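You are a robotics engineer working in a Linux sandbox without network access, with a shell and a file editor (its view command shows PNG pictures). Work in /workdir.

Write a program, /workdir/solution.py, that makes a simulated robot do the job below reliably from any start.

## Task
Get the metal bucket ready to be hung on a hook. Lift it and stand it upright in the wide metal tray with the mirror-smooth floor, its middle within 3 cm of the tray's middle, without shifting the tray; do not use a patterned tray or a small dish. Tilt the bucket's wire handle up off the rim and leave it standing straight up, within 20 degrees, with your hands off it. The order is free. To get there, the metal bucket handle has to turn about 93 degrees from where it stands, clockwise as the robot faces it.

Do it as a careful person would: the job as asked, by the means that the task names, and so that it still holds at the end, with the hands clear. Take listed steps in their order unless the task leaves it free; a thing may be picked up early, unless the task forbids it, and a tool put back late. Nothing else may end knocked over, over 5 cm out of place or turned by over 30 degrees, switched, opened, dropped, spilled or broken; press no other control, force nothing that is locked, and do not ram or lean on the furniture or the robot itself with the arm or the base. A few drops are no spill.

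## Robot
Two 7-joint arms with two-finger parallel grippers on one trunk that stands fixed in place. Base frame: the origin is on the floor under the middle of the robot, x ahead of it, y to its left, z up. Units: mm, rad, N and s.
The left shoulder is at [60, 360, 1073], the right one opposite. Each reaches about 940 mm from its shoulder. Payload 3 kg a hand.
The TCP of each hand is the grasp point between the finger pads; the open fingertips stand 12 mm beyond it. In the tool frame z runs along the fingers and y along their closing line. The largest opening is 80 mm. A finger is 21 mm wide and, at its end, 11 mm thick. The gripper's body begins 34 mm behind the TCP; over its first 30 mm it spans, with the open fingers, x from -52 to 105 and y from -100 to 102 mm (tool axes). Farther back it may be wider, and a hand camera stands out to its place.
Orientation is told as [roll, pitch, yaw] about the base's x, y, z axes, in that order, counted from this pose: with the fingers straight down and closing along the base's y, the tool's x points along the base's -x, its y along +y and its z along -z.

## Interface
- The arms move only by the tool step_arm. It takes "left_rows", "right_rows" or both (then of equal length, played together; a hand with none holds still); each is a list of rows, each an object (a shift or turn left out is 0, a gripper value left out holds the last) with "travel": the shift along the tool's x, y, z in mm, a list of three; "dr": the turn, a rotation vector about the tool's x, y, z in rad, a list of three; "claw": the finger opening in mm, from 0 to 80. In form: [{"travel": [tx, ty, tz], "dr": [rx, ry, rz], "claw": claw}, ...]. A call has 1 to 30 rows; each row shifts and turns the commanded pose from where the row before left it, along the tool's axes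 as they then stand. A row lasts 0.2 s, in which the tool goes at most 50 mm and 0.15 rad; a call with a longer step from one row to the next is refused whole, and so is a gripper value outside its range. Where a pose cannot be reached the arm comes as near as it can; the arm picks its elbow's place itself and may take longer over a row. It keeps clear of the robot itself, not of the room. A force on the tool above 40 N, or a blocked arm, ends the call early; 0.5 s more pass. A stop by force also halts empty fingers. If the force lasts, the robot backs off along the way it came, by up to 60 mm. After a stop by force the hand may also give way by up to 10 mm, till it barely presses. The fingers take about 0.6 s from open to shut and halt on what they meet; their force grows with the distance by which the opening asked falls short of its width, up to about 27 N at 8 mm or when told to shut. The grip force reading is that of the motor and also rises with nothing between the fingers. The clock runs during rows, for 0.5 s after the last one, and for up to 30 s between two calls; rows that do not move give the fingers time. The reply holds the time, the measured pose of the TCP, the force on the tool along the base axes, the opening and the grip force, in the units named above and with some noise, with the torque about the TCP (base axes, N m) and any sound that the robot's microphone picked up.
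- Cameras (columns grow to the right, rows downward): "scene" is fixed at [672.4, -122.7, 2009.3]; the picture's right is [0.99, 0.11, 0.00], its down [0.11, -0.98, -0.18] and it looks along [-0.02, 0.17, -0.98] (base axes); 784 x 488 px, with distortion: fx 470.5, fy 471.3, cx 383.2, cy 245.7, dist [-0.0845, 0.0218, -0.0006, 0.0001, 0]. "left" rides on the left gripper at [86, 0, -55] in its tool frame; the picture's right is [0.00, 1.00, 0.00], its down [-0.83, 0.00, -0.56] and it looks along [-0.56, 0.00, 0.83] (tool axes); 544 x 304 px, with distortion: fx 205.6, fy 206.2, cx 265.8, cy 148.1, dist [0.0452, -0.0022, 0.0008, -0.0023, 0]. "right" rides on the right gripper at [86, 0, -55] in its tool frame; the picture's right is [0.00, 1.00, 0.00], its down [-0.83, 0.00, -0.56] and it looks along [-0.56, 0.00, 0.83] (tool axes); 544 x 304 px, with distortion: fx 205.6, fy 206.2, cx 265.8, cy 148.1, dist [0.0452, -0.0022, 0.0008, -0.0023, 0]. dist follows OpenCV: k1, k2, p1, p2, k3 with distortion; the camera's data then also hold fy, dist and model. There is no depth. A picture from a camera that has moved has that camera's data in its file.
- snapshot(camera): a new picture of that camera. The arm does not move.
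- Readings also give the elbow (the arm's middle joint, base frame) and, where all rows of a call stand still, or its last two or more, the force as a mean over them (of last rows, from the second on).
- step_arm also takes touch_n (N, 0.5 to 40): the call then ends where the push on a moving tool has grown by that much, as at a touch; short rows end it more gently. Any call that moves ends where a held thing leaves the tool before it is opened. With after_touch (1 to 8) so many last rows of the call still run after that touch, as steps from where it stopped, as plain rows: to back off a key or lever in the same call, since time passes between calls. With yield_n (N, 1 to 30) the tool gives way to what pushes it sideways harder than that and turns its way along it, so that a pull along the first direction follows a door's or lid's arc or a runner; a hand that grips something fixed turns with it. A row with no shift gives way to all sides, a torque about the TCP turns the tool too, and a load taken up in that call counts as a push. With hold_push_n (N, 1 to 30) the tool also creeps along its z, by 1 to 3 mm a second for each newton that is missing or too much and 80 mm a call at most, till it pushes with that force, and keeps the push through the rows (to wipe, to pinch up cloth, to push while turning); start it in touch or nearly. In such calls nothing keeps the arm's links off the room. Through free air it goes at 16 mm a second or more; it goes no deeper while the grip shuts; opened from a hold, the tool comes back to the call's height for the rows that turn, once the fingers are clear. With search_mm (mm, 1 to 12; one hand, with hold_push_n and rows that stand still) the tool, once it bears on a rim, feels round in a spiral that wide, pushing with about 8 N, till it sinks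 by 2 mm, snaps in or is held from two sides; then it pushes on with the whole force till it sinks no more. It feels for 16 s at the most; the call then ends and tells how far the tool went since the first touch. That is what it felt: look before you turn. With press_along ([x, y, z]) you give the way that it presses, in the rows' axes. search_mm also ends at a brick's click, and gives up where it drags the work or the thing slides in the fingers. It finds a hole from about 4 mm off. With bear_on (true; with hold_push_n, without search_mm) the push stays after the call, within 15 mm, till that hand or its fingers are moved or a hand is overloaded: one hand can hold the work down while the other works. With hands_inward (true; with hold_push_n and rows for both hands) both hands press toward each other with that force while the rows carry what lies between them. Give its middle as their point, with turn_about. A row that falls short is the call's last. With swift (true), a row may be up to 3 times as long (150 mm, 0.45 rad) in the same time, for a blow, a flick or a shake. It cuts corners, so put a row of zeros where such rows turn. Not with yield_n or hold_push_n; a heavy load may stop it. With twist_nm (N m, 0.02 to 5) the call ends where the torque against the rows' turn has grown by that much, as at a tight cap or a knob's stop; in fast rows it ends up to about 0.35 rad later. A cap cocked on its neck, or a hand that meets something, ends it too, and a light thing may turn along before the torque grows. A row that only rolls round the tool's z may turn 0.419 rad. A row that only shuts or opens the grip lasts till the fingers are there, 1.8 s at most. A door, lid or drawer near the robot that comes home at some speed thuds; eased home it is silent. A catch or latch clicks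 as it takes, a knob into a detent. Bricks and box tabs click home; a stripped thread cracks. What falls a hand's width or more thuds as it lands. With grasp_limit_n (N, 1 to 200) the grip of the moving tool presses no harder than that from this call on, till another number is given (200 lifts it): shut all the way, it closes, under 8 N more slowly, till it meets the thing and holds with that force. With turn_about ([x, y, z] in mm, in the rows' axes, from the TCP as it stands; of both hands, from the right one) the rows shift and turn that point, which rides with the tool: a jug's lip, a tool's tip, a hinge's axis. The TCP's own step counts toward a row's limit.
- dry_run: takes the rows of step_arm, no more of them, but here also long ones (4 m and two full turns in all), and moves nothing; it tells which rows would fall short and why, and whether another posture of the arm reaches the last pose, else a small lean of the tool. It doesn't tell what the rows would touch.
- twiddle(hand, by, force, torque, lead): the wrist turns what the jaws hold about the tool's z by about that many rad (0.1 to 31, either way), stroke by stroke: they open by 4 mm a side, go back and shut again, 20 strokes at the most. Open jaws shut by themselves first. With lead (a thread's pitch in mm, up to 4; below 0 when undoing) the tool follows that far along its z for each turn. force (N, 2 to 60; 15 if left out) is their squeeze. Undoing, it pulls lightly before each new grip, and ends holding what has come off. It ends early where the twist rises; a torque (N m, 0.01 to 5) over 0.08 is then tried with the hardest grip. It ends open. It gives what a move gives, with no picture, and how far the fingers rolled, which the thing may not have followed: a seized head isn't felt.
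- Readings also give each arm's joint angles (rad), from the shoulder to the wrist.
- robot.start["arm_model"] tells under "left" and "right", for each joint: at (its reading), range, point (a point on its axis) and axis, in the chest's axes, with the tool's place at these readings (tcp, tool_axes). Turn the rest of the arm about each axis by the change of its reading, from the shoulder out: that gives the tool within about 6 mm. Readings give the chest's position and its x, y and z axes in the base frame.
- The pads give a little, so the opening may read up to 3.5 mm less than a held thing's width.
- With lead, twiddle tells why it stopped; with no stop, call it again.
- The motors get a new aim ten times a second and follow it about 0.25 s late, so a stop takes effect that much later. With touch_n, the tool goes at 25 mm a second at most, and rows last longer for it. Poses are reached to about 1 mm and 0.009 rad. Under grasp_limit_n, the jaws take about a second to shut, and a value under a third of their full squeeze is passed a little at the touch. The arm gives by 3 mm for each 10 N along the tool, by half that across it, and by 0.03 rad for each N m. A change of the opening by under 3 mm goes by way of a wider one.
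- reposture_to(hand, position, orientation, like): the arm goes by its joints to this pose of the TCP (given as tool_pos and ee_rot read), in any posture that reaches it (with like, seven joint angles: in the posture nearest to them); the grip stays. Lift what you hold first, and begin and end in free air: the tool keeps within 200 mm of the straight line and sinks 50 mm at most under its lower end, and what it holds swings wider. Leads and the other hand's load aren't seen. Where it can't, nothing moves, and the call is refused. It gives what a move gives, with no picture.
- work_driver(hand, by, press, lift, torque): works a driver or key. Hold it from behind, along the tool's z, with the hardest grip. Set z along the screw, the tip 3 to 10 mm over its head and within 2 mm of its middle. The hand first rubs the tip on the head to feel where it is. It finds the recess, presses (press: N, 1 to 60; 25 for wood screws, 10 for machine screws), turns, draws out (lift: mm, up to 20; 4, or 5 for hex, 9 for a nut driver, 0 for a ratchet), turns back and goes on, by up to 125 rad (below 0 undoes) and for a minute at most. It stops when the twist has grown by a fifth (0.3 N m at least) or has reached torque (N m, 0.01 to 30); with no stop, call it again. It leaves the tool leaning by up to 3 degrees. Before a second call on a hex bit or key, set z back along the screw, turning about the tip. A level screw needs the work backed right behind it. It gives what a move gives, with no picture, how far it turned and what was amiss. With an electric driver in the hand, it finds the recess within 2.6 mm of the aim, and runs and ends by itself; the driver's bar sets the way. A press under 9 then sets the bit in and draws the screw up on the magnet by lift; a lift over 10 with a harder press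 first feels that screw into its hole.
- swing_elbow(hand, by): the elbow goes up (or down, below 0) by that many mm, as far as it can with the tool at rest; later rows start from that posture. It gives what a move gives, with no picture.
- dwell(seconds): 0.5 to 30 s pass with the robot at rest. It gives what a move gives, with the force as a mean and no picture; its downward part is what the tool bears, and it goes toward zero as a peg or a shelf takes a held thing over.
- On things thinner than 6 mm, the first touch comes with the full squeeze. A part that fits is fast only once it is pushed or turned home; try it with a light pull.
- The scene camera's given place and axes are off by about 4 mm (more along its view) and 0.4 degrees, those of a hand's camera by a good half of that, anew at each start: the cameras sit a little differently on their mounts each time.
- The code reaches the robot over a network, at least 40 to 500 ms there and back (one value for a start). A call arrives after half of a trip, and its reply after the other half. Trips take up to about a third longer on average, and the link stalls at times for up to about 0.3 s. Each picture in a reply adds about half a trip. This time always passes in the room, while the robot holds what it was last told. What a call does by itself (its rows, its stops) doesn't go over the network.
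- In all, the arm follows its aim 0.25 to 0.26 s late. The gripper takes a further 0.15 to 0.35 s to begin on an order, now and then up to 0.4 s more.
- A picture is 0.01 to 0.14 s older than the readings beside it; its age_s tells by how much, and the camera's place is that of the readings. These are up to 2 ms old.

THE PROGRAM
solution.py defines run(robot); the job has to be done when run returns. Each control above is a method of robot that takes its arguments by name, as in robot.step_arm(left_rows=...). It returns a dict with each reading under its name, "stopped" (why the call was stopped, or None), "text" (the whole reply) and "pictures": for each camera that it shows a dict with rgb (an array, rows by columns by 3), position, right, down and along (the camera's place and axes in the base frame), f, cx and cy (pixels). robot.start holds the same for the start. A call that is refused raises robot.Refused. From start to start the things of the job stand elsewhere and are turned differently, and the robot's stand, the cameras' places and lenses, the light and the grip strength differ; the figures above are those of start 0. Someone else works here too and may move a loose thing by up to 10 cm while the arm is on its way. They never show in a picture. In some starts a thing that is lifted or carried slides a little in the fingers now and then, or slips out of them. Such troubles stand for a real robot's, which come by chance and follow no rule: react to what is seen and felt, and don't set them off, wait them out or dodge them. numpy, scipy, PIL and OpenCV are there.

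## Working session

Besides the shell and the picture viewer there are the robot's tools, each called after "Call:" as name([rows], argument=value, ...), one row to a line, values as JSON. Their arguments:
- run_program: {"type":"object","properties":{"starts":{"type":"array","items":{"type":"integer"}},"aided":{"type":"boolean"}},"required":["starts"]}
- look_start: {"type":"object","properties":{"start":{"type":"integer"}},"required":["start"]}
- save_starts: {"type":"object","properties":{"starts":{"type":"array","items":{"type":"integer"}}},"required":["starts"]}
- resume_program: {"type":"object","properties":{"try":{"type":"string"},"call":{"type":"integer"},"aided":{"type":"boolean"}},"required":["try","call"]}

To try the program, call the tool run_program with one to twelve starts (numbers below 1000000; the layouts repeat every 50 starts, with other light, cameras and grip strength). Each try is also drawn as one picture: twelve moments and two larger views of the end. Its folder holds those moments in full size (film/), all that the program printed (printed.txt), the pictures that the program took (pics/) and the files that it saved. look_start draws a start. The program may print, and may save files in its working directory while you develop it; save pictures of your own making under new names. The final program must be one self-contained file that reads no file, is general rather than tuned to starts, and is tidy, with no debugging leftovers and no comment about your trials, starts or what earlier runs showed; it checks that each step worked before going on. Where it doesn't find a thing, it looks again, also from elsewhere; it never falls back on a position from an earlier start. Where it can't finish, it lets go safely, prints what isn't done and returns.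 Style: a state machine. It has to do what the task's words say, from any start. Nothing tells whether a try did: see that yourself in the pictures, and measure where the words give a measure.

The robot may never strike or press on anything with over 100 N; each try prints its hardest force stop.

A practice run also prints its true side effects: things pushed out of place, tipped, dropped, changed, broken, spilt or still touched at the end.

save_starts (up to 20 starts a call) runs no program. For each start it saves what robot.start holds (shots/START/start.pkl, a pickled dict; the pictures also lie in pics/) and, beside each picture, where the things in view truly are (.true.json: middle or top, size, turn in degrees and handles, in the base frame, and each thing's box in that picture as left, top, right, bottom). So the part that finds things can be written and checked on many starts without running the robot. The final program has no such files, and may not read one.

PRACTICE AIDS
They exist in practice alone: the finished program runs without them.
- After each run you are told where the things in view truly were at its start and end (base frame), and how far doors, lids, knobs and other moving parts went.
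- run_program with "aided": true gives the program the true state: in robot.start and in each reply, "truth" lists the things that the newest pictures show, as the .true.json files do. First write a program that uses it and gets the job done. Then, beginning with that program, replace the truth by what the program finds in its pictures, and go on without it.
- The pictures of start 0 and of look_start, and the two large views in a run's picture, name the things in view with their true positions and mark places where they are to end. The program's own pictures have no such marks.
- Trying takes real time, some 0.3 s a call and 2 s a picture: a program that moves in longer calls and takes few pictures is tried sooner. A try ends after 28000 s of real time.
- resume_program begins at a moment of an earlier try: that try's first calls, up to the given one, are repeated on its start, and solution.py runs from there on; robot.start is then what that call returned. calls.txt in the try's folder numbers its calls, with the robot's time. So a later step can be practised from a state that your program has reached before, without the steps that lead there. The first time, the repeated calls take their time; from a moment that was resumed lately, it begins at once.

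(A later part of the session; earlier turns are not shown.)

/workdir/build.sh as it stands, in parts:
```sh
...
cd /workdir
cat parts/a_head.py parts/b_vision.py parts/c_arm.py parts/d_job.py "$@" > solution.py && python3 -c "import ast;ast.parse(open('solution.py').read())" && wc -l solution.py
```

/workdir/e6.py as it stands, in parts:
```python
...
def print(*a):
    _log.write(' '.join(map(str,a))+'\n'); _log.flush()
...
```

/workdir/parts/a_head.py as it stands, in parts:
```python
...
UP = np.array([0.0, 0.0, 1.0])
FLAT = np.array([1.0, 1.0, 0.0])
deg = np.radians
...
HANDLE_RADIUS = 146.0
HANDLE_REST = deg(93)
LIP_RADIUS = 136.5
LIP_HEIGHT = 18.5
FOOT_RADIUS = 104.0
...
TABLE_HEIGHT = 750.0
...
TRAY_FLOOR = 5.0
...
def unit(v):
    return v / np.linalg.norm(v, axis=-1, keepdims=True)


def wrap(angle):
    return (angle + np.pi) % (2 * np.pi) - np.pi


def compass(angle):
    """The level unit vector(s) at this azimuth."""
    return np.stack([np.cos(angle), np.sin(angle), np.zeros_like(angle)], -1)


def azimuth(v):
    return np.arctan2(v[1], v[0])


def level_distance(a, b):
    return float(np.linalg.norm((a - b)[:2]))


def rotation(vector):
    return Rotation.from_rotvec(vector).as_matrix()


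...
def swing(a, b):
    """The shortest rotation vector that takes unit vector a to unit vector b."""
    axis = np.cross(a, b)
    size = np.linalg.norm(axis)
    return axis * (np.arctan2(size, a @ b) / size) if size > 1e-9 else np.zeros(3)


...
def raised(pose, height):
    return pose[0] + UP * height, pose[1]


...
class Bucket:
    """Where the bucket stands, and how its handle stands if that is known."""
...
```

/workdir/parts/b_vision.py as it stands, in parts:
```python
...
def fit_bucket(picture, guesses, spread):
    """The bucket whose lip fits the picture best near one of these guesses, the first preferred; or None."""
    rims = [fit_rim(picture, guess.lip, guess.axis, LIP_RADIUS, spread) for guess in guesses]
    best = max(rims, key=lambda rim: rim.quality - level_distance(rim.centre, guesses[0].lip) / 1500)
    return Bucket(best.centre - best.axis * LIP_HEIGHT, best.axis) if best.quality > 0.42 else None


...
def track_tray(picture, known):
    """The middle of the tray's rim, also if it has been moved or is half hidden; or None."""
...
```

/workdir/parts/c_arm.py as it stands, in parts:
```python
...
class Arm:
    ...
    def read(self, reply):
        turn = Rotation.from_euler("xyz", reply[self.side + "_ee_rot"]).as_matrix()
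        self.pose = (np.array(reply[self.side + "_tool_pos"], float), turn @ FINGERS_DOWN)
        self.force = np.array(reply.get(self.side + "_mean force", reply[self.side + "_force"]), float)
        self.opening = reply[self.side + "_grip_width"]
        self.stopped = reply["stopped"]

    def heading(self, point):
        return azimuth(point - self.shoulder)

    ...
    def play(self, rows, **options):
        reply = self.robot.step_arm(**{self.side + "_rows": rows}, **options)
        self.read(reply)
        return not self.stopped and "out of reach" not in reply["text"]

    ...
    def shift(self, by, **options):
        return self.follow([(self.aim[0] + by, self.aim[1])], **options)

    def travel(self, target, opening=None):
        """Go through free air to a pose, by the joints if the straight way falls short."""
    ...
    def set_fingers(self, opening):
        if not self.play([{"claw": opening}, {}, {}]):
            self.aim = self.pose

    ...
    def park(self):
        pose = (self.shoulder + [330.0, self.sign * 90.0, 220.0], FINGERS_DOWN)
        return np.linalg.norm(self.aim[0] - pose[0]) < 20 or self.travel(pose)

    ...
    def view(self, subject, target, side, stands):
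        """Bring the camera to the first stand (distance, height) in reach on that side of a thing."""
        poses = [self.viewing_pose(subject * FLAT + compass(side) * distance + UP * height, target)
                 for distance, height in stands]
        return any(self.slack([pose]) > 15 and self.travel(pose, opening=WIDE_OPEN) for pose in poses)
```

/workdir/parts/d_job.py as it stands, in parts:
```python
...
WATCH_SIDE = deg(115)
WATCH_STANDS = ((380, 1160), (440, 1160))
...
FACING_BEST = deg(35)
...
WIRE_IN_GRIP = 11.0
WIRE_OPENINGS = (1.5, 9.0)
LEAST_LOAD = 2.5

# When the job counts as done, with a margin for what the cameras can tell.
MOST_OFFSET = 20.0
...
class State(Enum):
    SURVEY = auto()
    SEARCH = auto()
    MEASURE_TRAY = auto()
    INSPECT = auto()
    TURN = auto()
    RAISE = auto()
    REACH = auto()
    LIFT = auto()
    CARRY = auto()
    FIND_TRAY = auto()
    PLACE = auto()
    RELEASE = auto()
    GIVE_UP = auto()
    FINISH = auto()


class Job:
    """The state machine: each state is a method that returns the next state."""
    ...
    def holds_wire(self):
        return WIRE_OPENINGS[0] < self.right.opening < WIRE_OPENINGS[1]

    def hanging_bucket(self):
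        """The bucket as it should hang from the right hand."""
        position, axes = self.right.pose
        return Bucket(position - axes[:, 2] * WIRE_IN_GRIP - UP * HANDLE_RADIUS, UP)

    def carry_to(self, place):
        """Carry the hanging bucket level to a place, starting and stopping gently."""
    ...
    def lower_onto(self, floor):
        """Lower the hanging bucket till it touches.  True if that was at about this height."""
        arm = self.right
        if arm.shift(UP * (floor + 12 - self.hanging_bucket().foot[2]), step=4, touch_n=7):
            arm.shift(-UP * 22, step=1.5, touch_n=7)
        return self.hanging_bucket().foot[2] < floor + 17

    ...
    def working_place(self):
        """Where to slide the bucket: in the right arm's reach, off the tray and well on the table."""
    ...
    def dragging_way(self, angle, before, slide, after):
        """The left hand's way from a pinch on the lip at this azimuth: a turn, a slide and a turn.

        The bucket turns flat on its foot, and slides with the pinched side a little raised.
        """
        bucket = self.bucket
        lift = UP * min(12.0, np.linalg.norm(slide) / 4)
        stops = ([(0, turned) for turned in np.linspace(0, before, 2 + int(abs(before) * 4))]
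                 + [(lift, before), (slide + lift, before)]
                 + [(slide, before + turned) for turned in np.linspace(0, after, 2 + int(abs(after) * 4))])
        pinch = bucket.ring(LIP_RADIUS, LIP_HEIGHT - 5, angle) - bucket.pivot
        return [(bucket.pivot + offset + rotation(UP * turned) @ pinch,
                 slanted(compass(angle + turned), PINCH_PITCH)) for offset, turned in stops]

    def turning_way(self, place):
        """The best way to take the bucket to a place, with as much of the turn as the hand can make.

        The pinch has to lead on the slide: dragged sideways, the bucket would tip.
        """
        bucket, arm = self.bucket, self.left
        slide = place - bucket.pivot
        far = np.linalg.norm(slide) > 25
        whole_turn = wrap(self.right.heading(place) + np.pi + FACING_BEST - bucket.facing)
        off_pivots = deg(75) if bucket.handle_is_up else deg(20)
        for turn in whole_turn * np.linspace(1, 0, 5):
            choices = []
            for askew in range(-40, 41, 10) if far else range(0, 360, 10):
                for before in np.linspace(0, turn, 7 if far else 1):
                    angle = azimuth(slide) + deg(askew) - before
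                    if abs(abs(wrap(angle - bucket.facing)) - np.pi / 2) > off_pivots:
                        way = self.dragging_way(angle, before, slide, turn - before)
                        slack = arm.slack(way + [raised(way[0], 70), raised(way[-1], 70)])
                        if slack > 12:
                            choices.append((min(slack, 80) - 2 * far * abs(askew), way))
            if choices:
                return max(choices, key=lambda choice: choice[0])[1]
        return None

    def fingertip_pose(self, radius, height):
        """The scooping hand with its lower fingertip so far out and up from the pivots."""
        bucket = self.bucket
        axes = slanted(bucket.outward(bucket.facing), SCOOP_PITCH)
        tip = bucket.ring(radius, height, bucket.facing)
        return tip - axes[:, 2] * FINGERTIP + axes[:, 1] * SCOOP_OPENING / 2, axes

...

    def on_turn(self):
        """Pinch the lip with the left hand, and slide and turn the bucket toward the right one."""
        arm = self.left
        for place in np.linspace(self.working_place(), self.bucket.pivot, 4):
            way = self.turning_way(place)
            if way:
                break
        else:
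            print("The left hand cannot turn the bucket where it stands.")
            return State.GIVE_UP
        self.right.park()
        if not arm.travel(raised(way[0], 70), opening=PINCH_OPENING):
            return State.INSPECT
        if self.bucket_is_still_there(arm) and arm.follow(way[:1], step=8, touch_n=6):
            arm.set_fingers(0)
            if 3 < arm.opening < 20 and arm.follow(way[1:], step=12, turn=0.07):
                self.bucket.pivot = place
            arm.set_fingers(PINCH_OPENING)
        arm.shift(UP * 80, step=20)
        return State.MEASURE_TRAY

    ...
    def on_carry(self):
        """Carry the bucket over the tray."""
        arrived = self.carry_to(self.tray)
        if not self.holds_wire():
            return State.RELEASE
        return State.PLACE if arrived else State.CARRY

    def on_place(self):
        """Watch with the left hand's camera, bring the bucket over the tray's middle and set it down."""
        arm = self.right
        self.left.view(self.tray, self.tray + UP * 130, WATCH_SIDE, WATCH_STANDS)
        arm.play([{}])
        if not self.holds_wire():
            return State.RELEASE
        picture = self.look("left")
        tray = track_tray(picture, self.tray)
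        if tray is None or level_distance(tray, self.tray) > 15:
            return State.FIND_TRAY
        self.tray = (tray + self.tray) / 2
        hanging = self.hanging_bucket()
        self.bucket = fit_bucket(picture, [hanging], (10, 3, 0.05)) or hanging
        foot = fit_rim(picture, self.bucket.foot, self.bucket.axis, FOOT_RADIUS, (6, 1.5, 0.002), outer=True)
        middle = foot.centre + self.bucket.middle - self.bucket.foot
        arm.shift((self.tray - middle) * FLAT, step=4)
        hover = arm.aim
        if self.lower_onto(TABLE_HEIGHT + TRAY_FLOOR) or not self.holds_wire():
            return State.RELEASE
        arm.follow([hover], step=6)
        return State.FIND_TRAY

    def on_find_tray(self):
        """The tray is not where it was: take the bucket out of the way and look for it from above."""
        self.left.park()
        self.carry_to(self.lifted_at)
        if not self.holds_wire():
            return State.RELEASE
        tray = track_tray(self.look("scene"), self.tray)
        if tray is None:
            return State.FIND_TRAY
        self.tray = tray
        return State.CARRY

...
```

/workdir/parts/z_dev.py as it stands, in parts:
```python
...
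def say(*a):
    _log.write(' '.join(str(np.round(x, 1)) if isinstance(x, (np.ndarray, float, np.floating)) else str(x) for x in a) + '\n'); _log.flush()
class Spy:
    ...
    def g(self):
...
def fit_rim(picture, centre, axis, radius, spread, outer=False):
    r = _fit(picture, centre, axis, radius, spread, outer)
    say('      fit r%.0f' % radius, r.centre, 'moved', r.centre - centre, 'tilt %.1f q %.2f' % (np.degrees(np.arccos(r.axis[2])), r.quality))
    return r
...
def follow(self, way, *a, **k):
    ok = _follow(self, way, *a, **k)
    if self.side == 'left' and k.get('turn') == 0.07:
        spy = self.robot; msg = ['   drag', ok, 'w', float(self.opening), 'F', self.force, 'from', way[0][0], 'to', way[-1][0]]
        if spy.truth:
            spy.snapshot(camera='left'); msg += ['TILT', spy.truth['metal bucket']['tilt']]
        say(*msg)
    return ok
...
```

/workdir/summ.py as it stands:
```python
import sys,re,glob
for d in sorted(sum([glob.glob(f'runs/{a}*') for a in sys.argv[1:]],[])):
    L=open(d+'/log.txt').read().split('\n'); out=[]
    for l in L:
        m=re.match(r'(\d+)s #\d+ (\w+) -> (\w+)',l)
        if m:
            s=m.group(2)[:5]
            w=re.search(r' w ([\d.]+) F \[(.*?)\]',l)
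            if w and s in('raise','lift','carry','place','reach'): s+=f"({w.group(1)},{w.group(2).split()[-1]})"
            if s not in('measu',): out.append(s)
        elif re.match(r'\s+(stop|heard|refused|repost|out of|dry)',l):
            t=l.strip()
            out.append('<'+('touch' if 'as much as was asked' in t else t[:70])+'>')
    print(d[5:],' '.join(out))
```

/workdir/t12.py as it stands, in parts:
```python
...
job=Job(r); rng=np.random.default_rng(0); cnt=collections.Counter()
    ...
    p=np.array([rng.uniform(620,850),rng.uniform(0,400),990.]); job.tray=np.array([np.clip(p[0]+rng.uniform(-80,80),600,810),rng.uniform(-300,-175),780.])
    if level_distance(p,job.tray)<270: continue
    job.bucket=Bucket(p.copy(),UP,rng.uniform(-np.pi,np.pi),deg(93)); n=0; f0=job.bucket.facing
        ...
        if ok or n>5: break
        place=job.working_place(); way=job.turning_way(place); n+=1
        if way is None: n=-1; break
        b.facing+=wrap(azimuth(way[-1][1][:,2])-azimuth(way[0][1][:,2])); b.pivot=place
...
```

```bash
cd /workdir && python3 - <<'E'
def sub(path, old, new):
    s=open(path).read(); assert s.count(old)==1, (path, old[:50], s.count(old)); open(path,'w').write(s.replace(old,new))
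def between(path, a, b, new):
    s=open(path).read(); i=s.index(a); j=s.index(b,i) if b else len(s); open(path,'w').write(s[:i]+new+s[j:])
J='parts/d_job.py'
sub(J,'    PLACE = auto()\n','    ALIGN = auto()\n    SET_DOWN = auto()\n')
sub(J,'    CARRY = auto()\n    FIND_TRAY = auto()\n    ALIGN = auto()\n    SET_DOWN = auto()\n','    CARRY = auto()\n    ALIGN = auto()\n    SET_DOWN = auto()\n    FIND_TRAY = auto()\n')
sub(J,'return State.PLACE if arrived else State.CARRY','return State.ALIGN if arrived else State.CARRY')
between(J,'    def on_place(self):','    def on_find_tray','''    def on_align(self):
        """Watch with the left hand's camera, make the bucket hang plumb and bring it over the tray's middle."""
        arm = self.right
        self.left.view(self.tray, self.tray + UP * 130, WATCH_SIDE, WATCH_STANDS)
        arm.play([{}])
        if not self.holds_wire():
            return State.RELEASE
        picture = self.look("left")
        tray = track_tray(picture, self.tray)
        if tray is None or level_distance(tray, self.tray) > 20:
            return State.FIND_TRAY
        self.tray = (tray + self.tray) / 2
        hanging = self.hanging_bucket()
        self.bucket = fit_bucket(picture, [hanging], (10, 3, 0.05)) or hanging
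        position, axes = arm.aim
        roll = swing(self.bucket.axis, UP) @ axes[:, 2]
        if abs(roll) > MOST_ROLL and self.visits[State.ALIGN] % 4:
            arm.follow([(position, axes @ rotation([0, 0, roll]))], turn=0.015)
            return State.ALIGN
        foot = fit_rim(picture, self.bucket.foot, self.bucket.axis, FOOT_RADIUS, (6, 1.5, 0.002), outer=True)
        middle = foot.centre + self.bucket.middle - self.bucket.foot
        arm.shift((self.tray - middle) * FLAT, step=4)
        return State.SET_DOWN

    def on_set_down(self):
        """Lower the bucket onto the tray's floor; lift it again if it meets the rim instead."""
        hover = self.right.aim
        if self.lower_onto(TABLE_HEIGHT + TRAY_FLOOR) or not self.holds_wire():
            return State.RELEASE
        self.right.follow([hover], step=6)
        return State.FIND_TRAY

''')
sub(J,'LEAST_LOAD = 2.5\n','LEAST_LOAD = 2.5\nMOST_ROLL = deg(1.8)\n')
between(J,'    def turning_way(self, place):','    def fingertip_pose(','''    def best_dragging_way(self, arm, slide, turn):
        """The way on which this hand best slides and turns the bucket so much, or None.

        The pinch has to lead on the slide: dragged sideways, the bucket would tip.
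        """
        bucket = self.bucket
        far = np.linalg.norm(slide) > 25
        off_pivots = deg(75) if bucket.handle_is_up else deg(20)
        best, best_score = None, -np.inf
        for askew in range(-40, 41, 10) if far else range(0, 360, 10):
            for before in np.linspace(0, turn, 7 if far else 1):
                angle = azimuth(slide) + deg(askew) - before
                if abs(abs(wrap(angle - bucket.facing)) - np.pi / 2) > off_pivots:
                    way = self.dragging_way(angle, before, slide, turn - before)
                    slack = arm.slack(way + [raised(way[0], 70), raised(way[-1], 70)])
                    score = min(slack, 80) - 2 * far * abs(askew)
                    if slack > 12 and score > best_score:
                        best, best_score = way, score
        return best

    def turning_plan(self):
        """A hand, its way and the bucket's new place, for as much of the slide and turn as it can make."""
        bucket = self.bucket
        for place in np.linspace(self.working_place(), bucket.pivot, 3):
            turn = wrap(self.right.heading(place) + np.pi + FACING_BEST - bucket.facing)
            for share in (1.0, 0.75, 0.5, 0.25):
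                for arm in (self.left, self.right):
                    way = self.best_dragging_way(arm, place - bucket.pivot, turn * share)
                    if way:
                        return arm, way, place
        return None

''')
between(J,'    def on_turn(self):','        if not arm.travel(raised(way[0], 70)','''    def on_turn(self):
        """Pinch the lip, and slide and turn the bucket till its handle faces the right hand."""
        plan = self.turning_plan()
        if plan is None:
            print("Neither hand can turn the bucket where it stands.")
            return State.GIVE_UP
        arm, way, place = plan
        (self.right if arm is self.left else self.left).park()
''')
sub(J,'"""The left hand\'s way from a pinch','"""A hand\'s way from a pinch')
D='parts/z_dev.py'
s=open(D).read().replace("'place'","'set_down'").replace("self.side == 'left' and k.get('turn') == 0.07","k.get('turn') == 0.07").replace("msg = ['   drag', ok,","msg = ['   drag', self.side, ok,").replace("spy.snapshot(camera='left'); msg","spy.snapshot(camera=self.side); msg")
s=s.replace("'lift', 'carry', 'set_down'): msg","'lift', 'carry', 'align', 'set_down'): msg")
open(D,'w').write(s)
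s=open('summ.py').read().replace("'place'","'set_d'"); open('summ.py','w').write(s)
E
cat > parts/z_test.py <<'E'

# ---- fault injection (development only)
import zlib
def _rng(job): return np.random.default_rng(zlib.crc32(str(job.robot.start['right_tool_pos']).encode()) + SEED)
def hook(name):
    def deco(g):
        f = getattr(Job, name); setattr(Job, name, lambda self: g(self, f)); return g
    return deco
if 'tray' in TEST:
    @hook('on_lift')
    def _(self, f):
        out = f(self)
        if self.visits[State.LIFT] == 1:
            r = _rng(self); d = compass(r.uniform(0, 6.28)) * r.choice([35, 60, 100]); self.tray = self.tray + d; say('INJECT tray belief', d)
        return out
if 'bucket' in TEST:
    @hook('on_inspect')
    def _(self, f):
        out = f(self)
        if out in (State.TURN, State.RAISE) and self.visits[out] == 0:
            r = _rng(self); r.uniform(size=out.value); d = compass(r.uniform(0, 6.28)) * r.choice([20, 50, 100]); self.bucket.pivot = self.bucket.pivot + d; say('INJECT bucket belief', d)
        return out
if 'drop' in TEST:
    @hook('on_carry')
    def _(self, f):
        if self.visits[State.CARRY] > 1: return f(self)
        r = _rng(self); gap = r.choice([0, 0, 60, 130, 200]); here = self.lifted_at
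        self.carry_to(self.tray + unit((here - self.tray) * FLAT) * gap); say('INJECT drop at gap', gap)
        a = self.right; a.play([{'claw': 20.0}, {}, {}, {'travel': [0, -15., -70.]}, {}], swift=True); a.aim = a.pose; a.set_fingers(0)
        return State.RELEASE
if 'lean' in TEST:
    @hook('on_release')
    def _(self, f):
        if self.visits[State.RELEASE] == 1:
            r = _rng(self); lean = deg(r.choice([-17., 17., -26., 26.])); a = self.right; a.set_fingers(14); a.shift(-UP * 4); p, ax = a.aim
            self.let_go = lambda: None
            a.follow([(p - ax[:, 2] * (146 * np.sin(l) - 8 * (l < 0)) + UP * 146 * (np.cos(l) - 1), ax) for l in np.linspace(0, lean, 4)], step=5, opening=0); say('INJECT lean', np.degrees(lean))
            del self.let_go
        return f(self)
if 'blind' in TEST:
    _look = Job.look
    def look(self, camera):
        p = _look(self, camera)
        if camera == 'scene': p.colour[:] = 4
        return p
    Job.look = look
E
cat > test.sh <<'E'
#!/bin/bash
echo "TEST = '$1'; SEED = ${2:-0}" > /tmp/t.py; ./build.sh parts/z_dev.py /tmp/t.py parts/z_test.py
E
chmod +x test.sh
python3 - <<'E'
s=open('/workdir/t12.py').read()
s=s.replace("place=job.working_place(); way=job.turning_way(place); n+=1","plan=job.turning_plan(); n+=1").replace("if way is None: n=-1; break","if plan is None: n=-1; break\n        arm,way,place=plan; cnt[arm.side]+=1")
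s=s.replace("    if level_distance(p,job.tray)<270: continue","    if k%5==0: p=job.tray+UP*215\n    elif level_distance(p,job.tray)<270: continue")
open('/workdir/t12.py','w').write(s)
E
python3 t12.py; ./test.sh "tray bucket"
```

```text
2 [808.   1. 990.] 83 [ 810. -296.  780.] [788.  11. 990.] 35
2 [ 785. -214.  995.] 54 [ 785. -214.  780.] [ 785. -214.  995.] 35
2 [ 797. -181.  995.] -14 [ 797. -181.  780.] [ 797. -181.  995.] 35
2 [789. 284. 990.] 82 [ 810. -286.  780.] [759.  64. 990.] 35
2 [ 789. -290.  995.] 55 [ 789. -290.  780.] [ 789. -290.  995.] 35
2 [ 810. -277.  995.] 62 [ 810. -277.  780.] [ 810. -277.  995.] 35
2 [ 696. -221.  995.] -1 [ 696. -221.  780.] [ 696. -221.  995.] 35
2 [804. 193. 990.] 56 [ 810. -225.  780.] [744.  83. 990.] 35
2 [ 810. -188.  995.] 30 [ 810. -188.  780.] [ 810. -188.  995.] 35
2 [793. 176. 990.] 81 [ 807. -284.  780.] [763.  56. 990.] 35
2 [ 751. -220.  995.] 81 [ 751. -220.  780.] [ 751. -220.  995.] 35
2 [ 693. -280.  995.] 76 [ 693. -280.  780.] [ 693. -280.  995.] 35
2 [820. 126. 990.] 80 [ 810. -226.  780.] [760.  76. 990.] 35
2 [833. 189. 990.] 92 [ 810. -243.  780.] [753.  59. 990.] 35
2 [ 716. -217.  995.] 90 [ 716. -217.  780.] [ 716. -217.  995.] 35
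2 [840. 287. 990.] 109 [ 810. -182.  780.] [760. 127. 990.] 35
Counter({'left': 128, 1: 121, 'right': 25, 2: 16, 0: 7}) 22.281182289123535
1046 solution.py
```

Call:
run_program(starts=[6,7,8,9,10,11,12,13], aided=true)

```text
start 6: the program ran to its end; ended at 181 s after 123 calls; force stops 0; side effects: none; picture: runs/024_start6/film.png
truly, at the start (base frame, mm): metal bucket middle [715.0, 165.0, 883.0], turned 79.0 degrees; plain metal tray middle [670.0, -200.0, 765.0], turned -90.0 degrees; metal bucket handle middle [804.0, 148.0, 990.0], turned to 93.0 degrees (shut 93.0, open -93.0)
truly, at the end (base frame, mm): metal bucket middle [669.0, -197.0, 885.0], turned -31.0 degrees; plain metal tray middle [670.0, -200.0, 765.0], turned -90.0 degrees; metal bucket handle middle [669.0, -197.0, 1088.0], turned to -0.0 degrees (shut 93.0, open -93.0)
truly, parts that move: metal bucket handle turns from 93 (shut) to -93 (open) degrees: 93 at the start, -0.4 to 93 on the way, -0 at the end

start 7: the program ran to its end; ended at 184 s after 121 calls; force stops 0; side effects: none; picture: runs/024_start7/film.png
truly, at the start (base frame, mm): metal bucket middle [793.0, 379.0, 883.0], turned 30.0 degrees; plain metal tray middle [771.0, -202.0, 765.0], turned -92.0 degrees; metal bucket handle middle [835.0, 298.0, 990.0], turned to 93.0 degrees (shut 93.0, open -93.0)
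truly, at the end (base frame, mm): metal bucket middle [770.0, -203.0, 885.0], turned -33.0 degrees; plain metal tray middle [771.0, -202.0, 765.0], turned -92.0 degrees; metal bucket handle middle [770.0, -204.0, 1088.0], turned to 0.7 degrees (shut 93.0, open -93.0)
truly, parts that move: metal bucket handle turns from 93 (shut) to -93 (open) degrees: 93 at the start, -0.2 to 93 on the way, 0.7 at the end

start 8: the program ran to its end; ended at 225 s after 126 calls; force stops 0; side effects: none; picture: runs/024_start8/film.png
truly, at the start (base frame, mm): metal bucket middle [784.0, 295.0, 883.0], turned -164.0 degrees; plain metal tray middle [728.0, -195.0, 765.0], turned -87.0 degrees; metal bucket handle middle [755.0, 384.0, 987.0], turned to 93.0 degrees (shut 93.0, open -93.0)
truly, at the end (base frame, mm): metal bucket middle [727.0, -194.0, 885.0], turned -23.0 degrees; plain metal tray middle [728.0, -195.0, 765.0], turned -87.0 degrees; metal bucket handle middle [726.0, -196.0, 1088.0], turned to 1.4 degrees (shut 93.0, open -93.0)
truly, parts that move: metal bucket handle turns from 93 (shut) to -93 (open) degrees: 93 at the start, -0.7 to 93 on the way, 1.4 at the end; green case lid turns from 0 (shut) to 115 (open) degrees: -0 at the start, -0 to -0 on the way, -0 at the end

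start 9: the program ran to its end; ended at 181 s after 115 calls; force stops 0; side effects: none; picture: runs/024_start9/film.png
truly, at the start (base frame, mm): metal bucket middle [787.0, 328.0, 882.0], turned -102.0 degrees; plain metal tray middle [770.0, -250.0, 765.0], turned -90.0 degrees; metal bucket handle middle [694.0, 348.0, 985.0], turned to 93.0 degrees (shut 93.0, open -93.0)
truly, at the end (base frame, mm): metal bucket middle [768.0, -249.0, 885.0], turned -29.0 degrees; plain metal tray middle [770.0, -250.0, 765.0], turned -90.0 degrees; metal bucket handle middle [768.0, -249.0, 1088.0], turned to 0.3 degrees (shut 93.0, open -93.0)
truly, parts that move: metal bucket handle turns from 93 (shut) to -93 (open) degrees: 93 at the start, -0.1 to 93 on the way, 0.3 at the end; green case lid turns from 0 (shut) to 115 (open) degrees: -0 at the start, -0 to -0 on the way, -0 at the end

start 10: the program ran to its end; ended at 202 s after 117 calls; force stops 0; side effects: none; picture: runs/024_start10/film.png
truly, at the start (base frame, mm): metal bucket middle [691.0, 180.0, 880.0], turned 146.0 degrees; plain metal tray middle [800.0, -244.0, 765.0], turned 84.0 degrees; metal bucket handle middle [742.0, 257.0, 985.0], turned to 93.0 degrees (shut 93.0, open -93.0)
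truly, at the end (base frame, mm): metal bucket middle [802.0, -240.0, 885.0], turned -36.0 degrees; plain metal tray middle [800.0, -244.0, 765.0], turned 85.0 degrees; metal bucket handle middle [802.0, -241.0, 1088.0], turned to 0.2 degrees (shut 93.0, open -93.0)
truly, parts that move: metal bucket handle turns from 93 (shut) to -93 (open) degrees: 93 at the start, -0.2 to 93 on the way, 0.2 at the end

start 11: the program ran to its end; ended at 172 s after 118 calls; force stops 0; side effects: none; picture: runs/024_start11/film.png
truly, at the start (base frame, mm): metal bucket middle [758.0, 295.0, 880.0], turned -94.0 degrees; plain metal tray middle [770.0, -200.0, 765.0], turned -90.0 degrees; metal bucket handle middle [666.0, 302.0, 985.0], turned to 93.0 degrees (shut 93.0, open -93.0)
truly, at the end (base frame, mm): metal bucket middle [773.0, -196.0, 885.0], turned -31.0 degrees; plain metal tray middle [770.0, -200.0, 765.0], turned -90.0 degrees; metal bucket handle middle [772.0, -197.0, 1088.0], turned to 0.2 degrees (shut 93.0, open -93.0)
truly, parts that move: metal bucket handle turns from 93 (shut) to -93 (open) degrees: 93 at the start, -0.4 to 93 on the way, 0.2 at the end

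start 12: the program ran to its end; ended at 216 s after 123 calls; force stops 0; side effects: none; picture: runs/024_start12/film.png
truly, at the start (base frame, mm): metal bucket middle [822.0, 142.0, 883.0], turned -161.0 degrees; plain metal tray middle [801.0, -289.0, 765.0], turned 92.0 degrees; metal bucket handle middle [789.0, 229.0, 987.0], turned to 93.0 degrees (shut 93.0, open -93.0)
truly, at the end (base frame, mm): metal bucket middle [799.0, -290.0, 885.0], turned -35.0 degrees; plain metal tray middle [801.0, -289.0, 765.0], turned 92.0 degrees; metal bucket handle middle [799.0, -291.0, 1088.0], turned to 0.6 degrees (shut 93.0, open -93.0)
truly, parts that move: metal bucket handle turns from 93 (shut) to -93 (open) degrees: 93 at the start, 0 to 93 on the way, 0.6 at the end

start 13: the program ran to its end; ended at 272 s after 163 calls; force stops 0; side effects: none; picture: runs/024_start13/film.png
truly, at the start (base frame, mm): metal bucket middle [800.0, 92.0, 882.0], turned 83.0 degrees; plain metal tray middle [765.0, -224.0, 765.0], turned 180.0 degrees; metal bucket handle middle [889.0, 81.0, 990.0], turned to 93.0 degrees (shut 93.0, open -93.0)
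truly, at the end (base frame, mm): metal bucket middle [765.0, -223.0, 885.0], turned -34.0 degrees; plain metal tray middle [765.0, -224.0, 765.0], turned 180.0 degrees; metal bucket handle middle [765.0, -222.0, 1088.0], turned to -0.7 degrees (shut 93.0, open -93.0)
truly, parts that move: metal bucket handle turns from 93 (shut) to -93 (open) degrees: 93 at the start, -0.7 to 93 on the way, -0.7 at the end
```

```bash
cd /workdir && sed -i 's/(stop|heard|refused|repost|out of|dry)/(stop|heard|refused|repost|out of|dry)/' summ.py && python3 - <<'E'
s=open('/workdir/summ.py').read()
s=s.replace("        elif re.match","        elif l.startswith('INJECT'): out.append('{'+l[7:]+'}')\n        elif re.match")
s=s.replace("in('raise','lift','carry','set_d','reach')","in('raise','reach')")
open('/workdir/summ.py','w').write(s)
E
python3 summ.py 024 | cut -c1-600; grep -h "drag right" runs/024*/log.txt; for s in 6 7 8 9 10 11 12 13; do grep -A1 "find_tray ->" runs/024_start$s/log.txt | sed -e 's/pivot.*tray/tray/' -e 's/true.*now//' | tr '\n' ' '; grep -B4 "find_tray ->" runs/024_start$s/log.txt | grep -o "q 0.*" | tr '\n' ' '; echo; done
```

```text
024_start10 surve inspe {bucket belief [-97.4  22.6   0. ]} turn inspe inspe turn inspe {bucket belief [  8.2 -18.3   0. ]} raise(62.1,0.4) inspe raise(5.2,-3.6) lift {tray belief [-20.1  56.5   0. ]} carry align find_ carry align <touch> set_d relea inspe finis
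024_start11 surve inspe {bucket belief [-93.   36.8   0. ]} turn inspe inspe turn inspe {bucket belief [-32.4  38.1   0. ]} raise(62.0,0.5) inspe inspe raise(5.1,-4.6) lift {tray belief [29.7 52.1  0. ]} carry align find_ carry align <touch> set_d relea inspe finis
024_start12 surve inspe {bucket belief [-18.2 -98.3   0. ]} turn inspe inspe turn inspe {bucket belief [-65.2  75.8   0. ]} raise(62.2,0.1) inspe inspe raise(4.4,-2.) lift {tray belief [ 20.5 -56.4   0. ]} carry align find_ carry align align <touch> set_d relea inspe finis
024_start13 surve inspe {bucket belief [-98.1  19.4   0. ]} turn inspe inspe turn inspe {bucket belief [15.2 13.   0. ]} raise(62.0,0.) inspe raise(5.0,-2.1) lift {tray belief [59.2 -9.7  0. ]} relea inspe reach(5.1,-9.1) lift carry align align <touch> set_d relea inspe finis
024_start6 surve inspe {bucket belief [ 9.6 49.1  0. ]} turn inspe inspe turn inspe {bucket belief [78.7 61.7  0. ]} raise(62.0,0.5) inspe inspe raise(4.7,-2.4) lift {tray belief [-25.1  24.4   0. ]} carry align find_ carry align align <touch> set_d relea inspe finis
024_start7 surve inspe {bucket belief [-46.3  18.9   0. ]} turn inspe inspe turn inspe {bucket belief [ 46.8 -17.6   0. ]} raise(62.0,0.1) inspe inspe raise(4.8,-3.6) lift {tray belief [27.1 53.5  0. ]} carry align find_ carry align <touch> set_d relea inspe finis
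024_start8 surve inspe {bucket belief [47.3 16.1  0. ]} turn inspe inspe turn inspe {bucket belief [ 73.8 -67.5   0. ]} raise(61.9,-0.4) inspe inspe raise(5.1,-2.4) lift {tray belief [-91.6 -40.2   0. ]} carry align find_ carry align align <touch> set_d relea inspe finis
024_start9 surve inspe {bucket belief [16.5 11.2  0. ]} turn inspe turn inspe {bucket belief [  -2. -100.    0.]} raise(62.2,0.5) inspe inspe raise(4.9,-2.1) lift {tray belief [-82.8 -56.1   0. ]} carry align find_ carry align <touch> set_d relea inspe finis
133s #90 find_tray -> CARRY tray [ 665.5 -199.1]          0.0 [670.0, -200.0, 765.0] q 0.34 q 0.59 
139s #93 find_tray -> CARRY tray [ 770.2 -206.1]          -0.2 [771.0, -202.0, 765.0] q 0.23 q 0.47 q 0.26 
168s #93 find_tray -> CARRY tray [ 727.5 -201.3]          -0.7 [728.0, -195.0, 765.0] q 0.17 q 0.53 
137s #87 find_tray -> CARRY tray [ 766.5 -245.8]          -0.1 [770.0, -250.0, 765.0] q 0.18 q 0.39 
152s #87 find_tray -> CARRY tray [ 806.9 -241.3]          -0.0 [800.0, -244.0, 765.0] q 0.24 q 0.69 
129s #90 find_tray -> CARRY tray [ 777.1 -201.8]          -0.4 [770.0, -200.0, 765.0] q 0.24 q 0.45 q 0.27 
161s #90 find_tray -> CARRY tray [ 806.8 -291.3]          0.0 [801.0, -289.0, 765.0] q 0.11 q 0.45 q 0.28 
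```

```bash
cd /workdir && grep -v "fit r" runs/024_start13/log.txt | grep -A14 "raise -> LIFT" | sed -e 's/ q \[.*//' | cut -c1-220; grep -h "lift -> " runs/02[34]*/log.txt | grep -o " w [0-9.]*" | tr '\n' ' '
```

```text
131s #74 raise -> LIFT pivot [743.   82.9 989.5] tilt 0.5 facing -104.2 lean 93.0 tray [ 765.8 -228.2] w 5.0 F [-0.1 -0.1 -2.1] tcp [ 746.8   93.6 1136.6]
        true [746.0, 84.0, 992.0] tilt 0 facing -108.1 now 2.0 [765.0, -224.0, 765.0]
134s #76 lift -> RELEASE pivot [743.   82.9 989.5] tilt 0.5 facing -104.2 lean 93.0 tray [ 765.8 -228.2] w 29.1 F [ -0.2   0.4 -11.7] tcp [ 746.9   93.6 1187.7]
        true [744.0, 78.0, 1042.0] tilt 1 facing -108.1 now 0.3 [765.0, -224.0, 765.0]
INJECT tray belief [59.2 -9.7  0. ]
182s #112 release -> MEASURE_TRAY pivot [746.9  93.6 992. ] tilt 0.0 tray [ 825.  -237.9]
        true [745.0, 79.0, 990.0] tilt 0 facing -108.1 now 0.3 [765.0, -224.0, 765.0]
186s #115 measure_tray -> INSPECT pivot [746.9  93.6 992. ] tilt 0.0 tray [ 765.5 -228.4]
        true [745.0, 79.0, 990.0] tilt 0 facing -108.1 now 0.3 [765.0, -224.0, 765.0]
195s #121 inspect -> REACH pivot [745.6  77.3 989. ] tilt 0.4 facing -108.0 lean 2.0 tray [ 765.5 -228.4]
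        true [745.0, 79.0, 990.0] tilt 0 facing -108.1 now 0.3 [765.0, -224.0, 765.0]
212s #128 reach -> LIFT pivot [745.6  77.3 989. ] tilt 0.4 facing -108.0 lean 2.0 tray [ 765.5 -228.4] w 5.1 F [ 0.  -0.5 -9.1] tcp [ 750.8   87.8 1137.5]
        true [751.0, 82.0, 993.0] tilt 2 facing -107.5 now 0.6 [765.0, -224.0, 765.0]
215s #129 lift -> CARRY pivot [745.6  77.3 989. ] tilt 0.4 facing -108.0 lean 2.0 tray [ 765.5 -228.4] w 5.1 F [-0.3  0.1 -3.9] tcp [ 749.7   88.5 1185.3]
        true [757.0, 83.0, 1040.0] tilt 6 facing -107.5 now 0.1 [765.0, -224.0, 765.0]
 w 5.4  w 5.2  w 5.3  w 5.3  w 5.1  w 5.2  w 4.6  w 4.7  w 5.0  w 4.4  w 4.8  w 5.1  w 5.2  w 5.1  w 4.4  w 29.1  w 5.1  w 4.7  w 4.8  w 4.5  w 5.0 
```

```bash
cd /workdir && python3 - <<'E'
def sub(path, old, new, n=1):
    s=open(path).read(); assert s.count(old)==n, (path, old[:50], s.count(old)); open(path,'w').write(s.replace(old,new))
J='parts/d_job.py'
sub(J,'''    def hanging_bucket(self):
        """The bucket as it should hang from the right hand."""
        position, axes = self.right.pose
        return Bucket(position - axes[:, 2] * WIRE_IN_GRIP - UP * HANDLE_RADIUS, UP)
''','''    def keeps_hold(self):
        """Shut the right hand's fingers again if they have given way.  True if the wire is between them."""
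        self.right.play([{}])
        for _ in range(4):
            if self.right.opening >= WIRE_OPENINGS[1]:
                self.right.set_fingers(0)
        return self.holds_wire()

    def hanging_bucket(self):
        """The bucket as it should hang on the right hand's lower finger."""
        position, axes = self.right.pose
        apex = position - axes[:, 2] * WIRE_IN_GRIP - UP * (self.right.opening - WIRE_THICKNESS) / 2
        return Bucket(apex - UP * HANDLE_RADIUS, UP)
''')
sub(J,'        arm.play([{}])\n','')
sub(J,'        if not self.holds_wire():\n            return State.RELEASE','        if not self.keeps_hold():\n            return State.RELEASE',4)
sub(J,'or not self.holds_wire():','or not self.keeps_hold():')
sub('parts/a_head.py','HANDLE_REST = deg(93)\n','HANDLE_REST = deg(93)\nWIRE_THICKNESS = 5.0\n')
E
./test.sh "drop"
```

```text
1055 solution.py
```

Call:
run_program(starts=[14,16,18,19,20,21,23,24], aided=true)

```text
start 14: the program ran to its end; ended at 418 s after 254 calls; force stops 0; side effects: none; picture: runs/025_start14/film.png
truly, at the start (base frame, mm): metal bucket middle [632.0, 244.0, 880.0], turned -52.0 degrees; plain metal tray middle [604.0, -213.0, 765.0], turned -1.0 degrees; metal bucket handle middle [559.0, 188.0, 985.0], turned to 93.0 degrees (shut 93.0, open -93.0)
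truly, at the end (base frame, mm): metal bucket middle [612.0, -195.0, 885.0], turned 147.0 degrees; plain metal tray middle [615.0, -195.0, 765.0], turned -5.0 degrees; metal bucket handle middle [612.0, -196.0, 1088.0], turned to -0.4 degrees (shut 93.0, open -93.0)
truly, parts that move: metal bucket handle turns from 93 (shut) to -93 (open) degrees: 93 at the start, -93 to 93 on the way, -0.4 at the end

start 16: the program ran to its end; ended at 337 s after 211 calls; force stops 0; side effects: none; picture: runs/025_start16/film.png
truly, at the start (base frame, mm): metal bucket middle [809.0, 8.0, 884.0], turned 177.0 degrees; plain metal tray middle [668.0, -281.0, 765.0], turned -90.0 degrees; metal bucket handle middle [813.0, 101.0, 989.0], turned to 93.0 degrees (shut 93.0, open -93.0)
truly, at the end (base frame, mm): metal bucket middle [666.0, -282.0, 885.0], turned 144.0 degrees; plain metal tray middle [665.0, -283.0, 765.0], turned -90.0 degrees; metal bucket handle middle [666.0, -282.0, 1088.0], turned to 0.0 degrees (shut 93.0, open -93.0)
truly, parts that move: metal bucket handle turns from 93 (shut) to -93 (open) degrees: 93 at the start, -93 to 93 on the way, 0 at the end

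start 18: the program ran to its end; ended at 228 s after 118 calls; force stops 0; side effects: none; picture: runs/025_start18/film.png
truly, at the start (base frame, mm): metal bucket middle [819.0, 293.0, 884.0], turned -166.0 degrees; plain metal tray middle [794.0, -222.0, 765.0], turned -90.0 degrees; metal bucket handle middle [795.0, 383.0, 989.0], turned to 93.0 degrees (shut 93.0, open -93.0)
truly, at the end (base frame, mm): metal bucket middle [792.0, -224.0, 885.0], turned -35.0 degrees; plain metal tray middle [794.0, -223.0, 765.0], turned -89.0 degrees; metal bucket handle middle [791.0, -225.0, 1088.0], turned to 0.6 degrees (shut 93.0, open -93.0)
truly, parts that move: metal bucket handle turns from 93 (shut) to -93 (open) degrees: 93 at the start, -0.5 to 93 on the way, 0.6 at the end; green case lid turns from 0 (shut) to 115 (open) degrees: -0 at the start, -0 to -0 on the way, -0 at the end

start 19: the program ran to its end; ended at 313 s after 179 calls; force stops 0; side effects: none; picture: runs/025_start19/film.png
truly, at the start (base frame, mm): metal bucket middle [767.0, 256.0, 883.0], turned 85.0 degrees; plain metal tray middle [794.0, -245.0, 765.0], turned -98.0 degrees; metal bucket handle middle [856.0, 247.0, 990.0], turned to 93.0 degrees (shut 93.0, open -93.0)
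truly, at the end (base frame, mm): metal bucket middle [792.0, -242.0, 885.0], turned 143.0 degrees; plain metal tray middle [793.0, -244.0, 765.0], turned -97.0 degrees; metal bucket handle middle [792.0, -243.0, 1088.0], turned to -0.3 degrees (shut 93.0, open -93.0)
truly, parts that move: metal bucket handle turns from 93 (shut) to -93 (open) degrees: 93 at the start, -93 to 93 on the way, -0.3 at the end

start 20: the program ran to its end; ended at 206 s after 157 calls; force stops 0; side effects: bucket tipped; bucket on the floor; blank tray was pushed out of place; bucket was dropped, not set down; picture: runs/025_start20/film.png
truly, at the start (base frame, mm): metal bucket middle [652.0, 304.0, 880.0], turned -180.0 degrees; plain metal tray middle [720.0, -300.0, 765.0], turned -90.0 degrees; metal bucket handle middle [652.0, 397.0, 985.0], turned to 93.0 degrees (shut 93.0, open -93.0)
truly, at the end (base frame, mm): metal bucket middle [315.0, -652.0, 126.0], turned -24.0 degrees; plain metal tray middle [655.0, -402.0, 765.0], turned -80.0 degrees
truly, parts that move: metal bucket handle turns from 93 (shut) to -93 (open) degrees: 93 at the start, -15 to 93 on the way, 92.1 at the end; green case lid turns from 0 (shut) to 115 (open) degrees: -0 at the start, -0 to -0 on the way, -0 at the end
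SEARCH keeps failing.
Not done: the bucket does not stand in the middle of the tray and the handle does not stand upright.

start 21: the program ran to its end; ended at 246 s after 172 calls; force stops 0; side effects: blank tray was pushed out of place; picture: runs/025_start21/film.png
truly, at the start (base frame, mm): metal bucket middle [647.0, 215.0, 880.0], turned 38.0 degrees; plain metal tray middle [670.0, -200.0, 765.0], turned -90.0 degrees; metal bucket handle middle [704.0, 142.0, 985.0], turned to 93.0 degrees (shut 93.0, open -93.0)
truly, at the end (base frame, mm): metal bucket middle [602.0, -333.0, 885.0], turned 141.0 degrees; plain metal tray middle [606.0, -334.0, 765.0], turned -77.0 degrees; metal bucket handle middle [602.0, -333.0, 1088.0], turned to -0.3 degrees (shut 93.0, open -93.0)
truly, parts that move: metal bucket handle turns from 93 (shut) to -93 (open) degrees: 93 at the start, -14.7 to 93 on the way, -0.3 at the end

start 23: the program ran to its end; ended at 307 s after 159 calls; force stops 0; side effects: none; picture: runs/025_start23/film.png
truly, at the start (base frame, mm): metal bucket middle [687.0, 177.0, 880.0], turned -92.0 degrees; plain metal tray middle [753.0, -254.0, 765.0], turned -94.0 degrees; metal bucket handle middle [594.0, 180.0, 985.0], turned to 93.0 degrees (shut 93.0, open -93.0)
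truly, at the end (base frame, mm): metal bucket middle [739.0, -247.0, 885.0], turned -34.0 degrees; plain metal tray middle [740.0, -249.0, 765.0], turned -99.0 degrees; metal bucket handle middle [738.0, -249.0, 1088.0], turned to 1.4 degrees (shut 93.0, open -93.0)
truly, parts that move: metal bucket handle turns from 93 (shut) to -93 (open) degrees: 93 at the start, -0.5 to 93 on the way, 1.4 at the end

start 24: the program ran to its end; ended at 309 s after 220 calls; force stops 0; side effects: blank tray was pushed out of place; stool sack was pushed out of place; picture: runs/025_start24/film.png
truly, at the start (base frame, mm): metal bucket middle [626.0, 276.0, 880.0], turned -49.0 degrees; plain metal tray middle [656.0, -178.0, 765.0], turned -85.0 degrees; metal bucket handle middle [556.0, 215.0, 985.0], turned to 93.0 degrees (shut 93.0, open -93.0)
truly, at the end (base frame, mm): metal bucket middle [554.0, -314.0, 885.0], turned 139.0 degrees; plain metal tray middle [559.0, -310.0, 765.0], turned -78.0 degrees; metal bucket handle middle [553.0, -316.0, 1088.0], turned to -1.8 degrees (shut 93.0, open -93.0)
truly, parts that move: metal bucket handle turns from 93 (shut) to -93 (open) degrees: 93 at the start, -93 to 93 on the way, -1.8 at the end
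```

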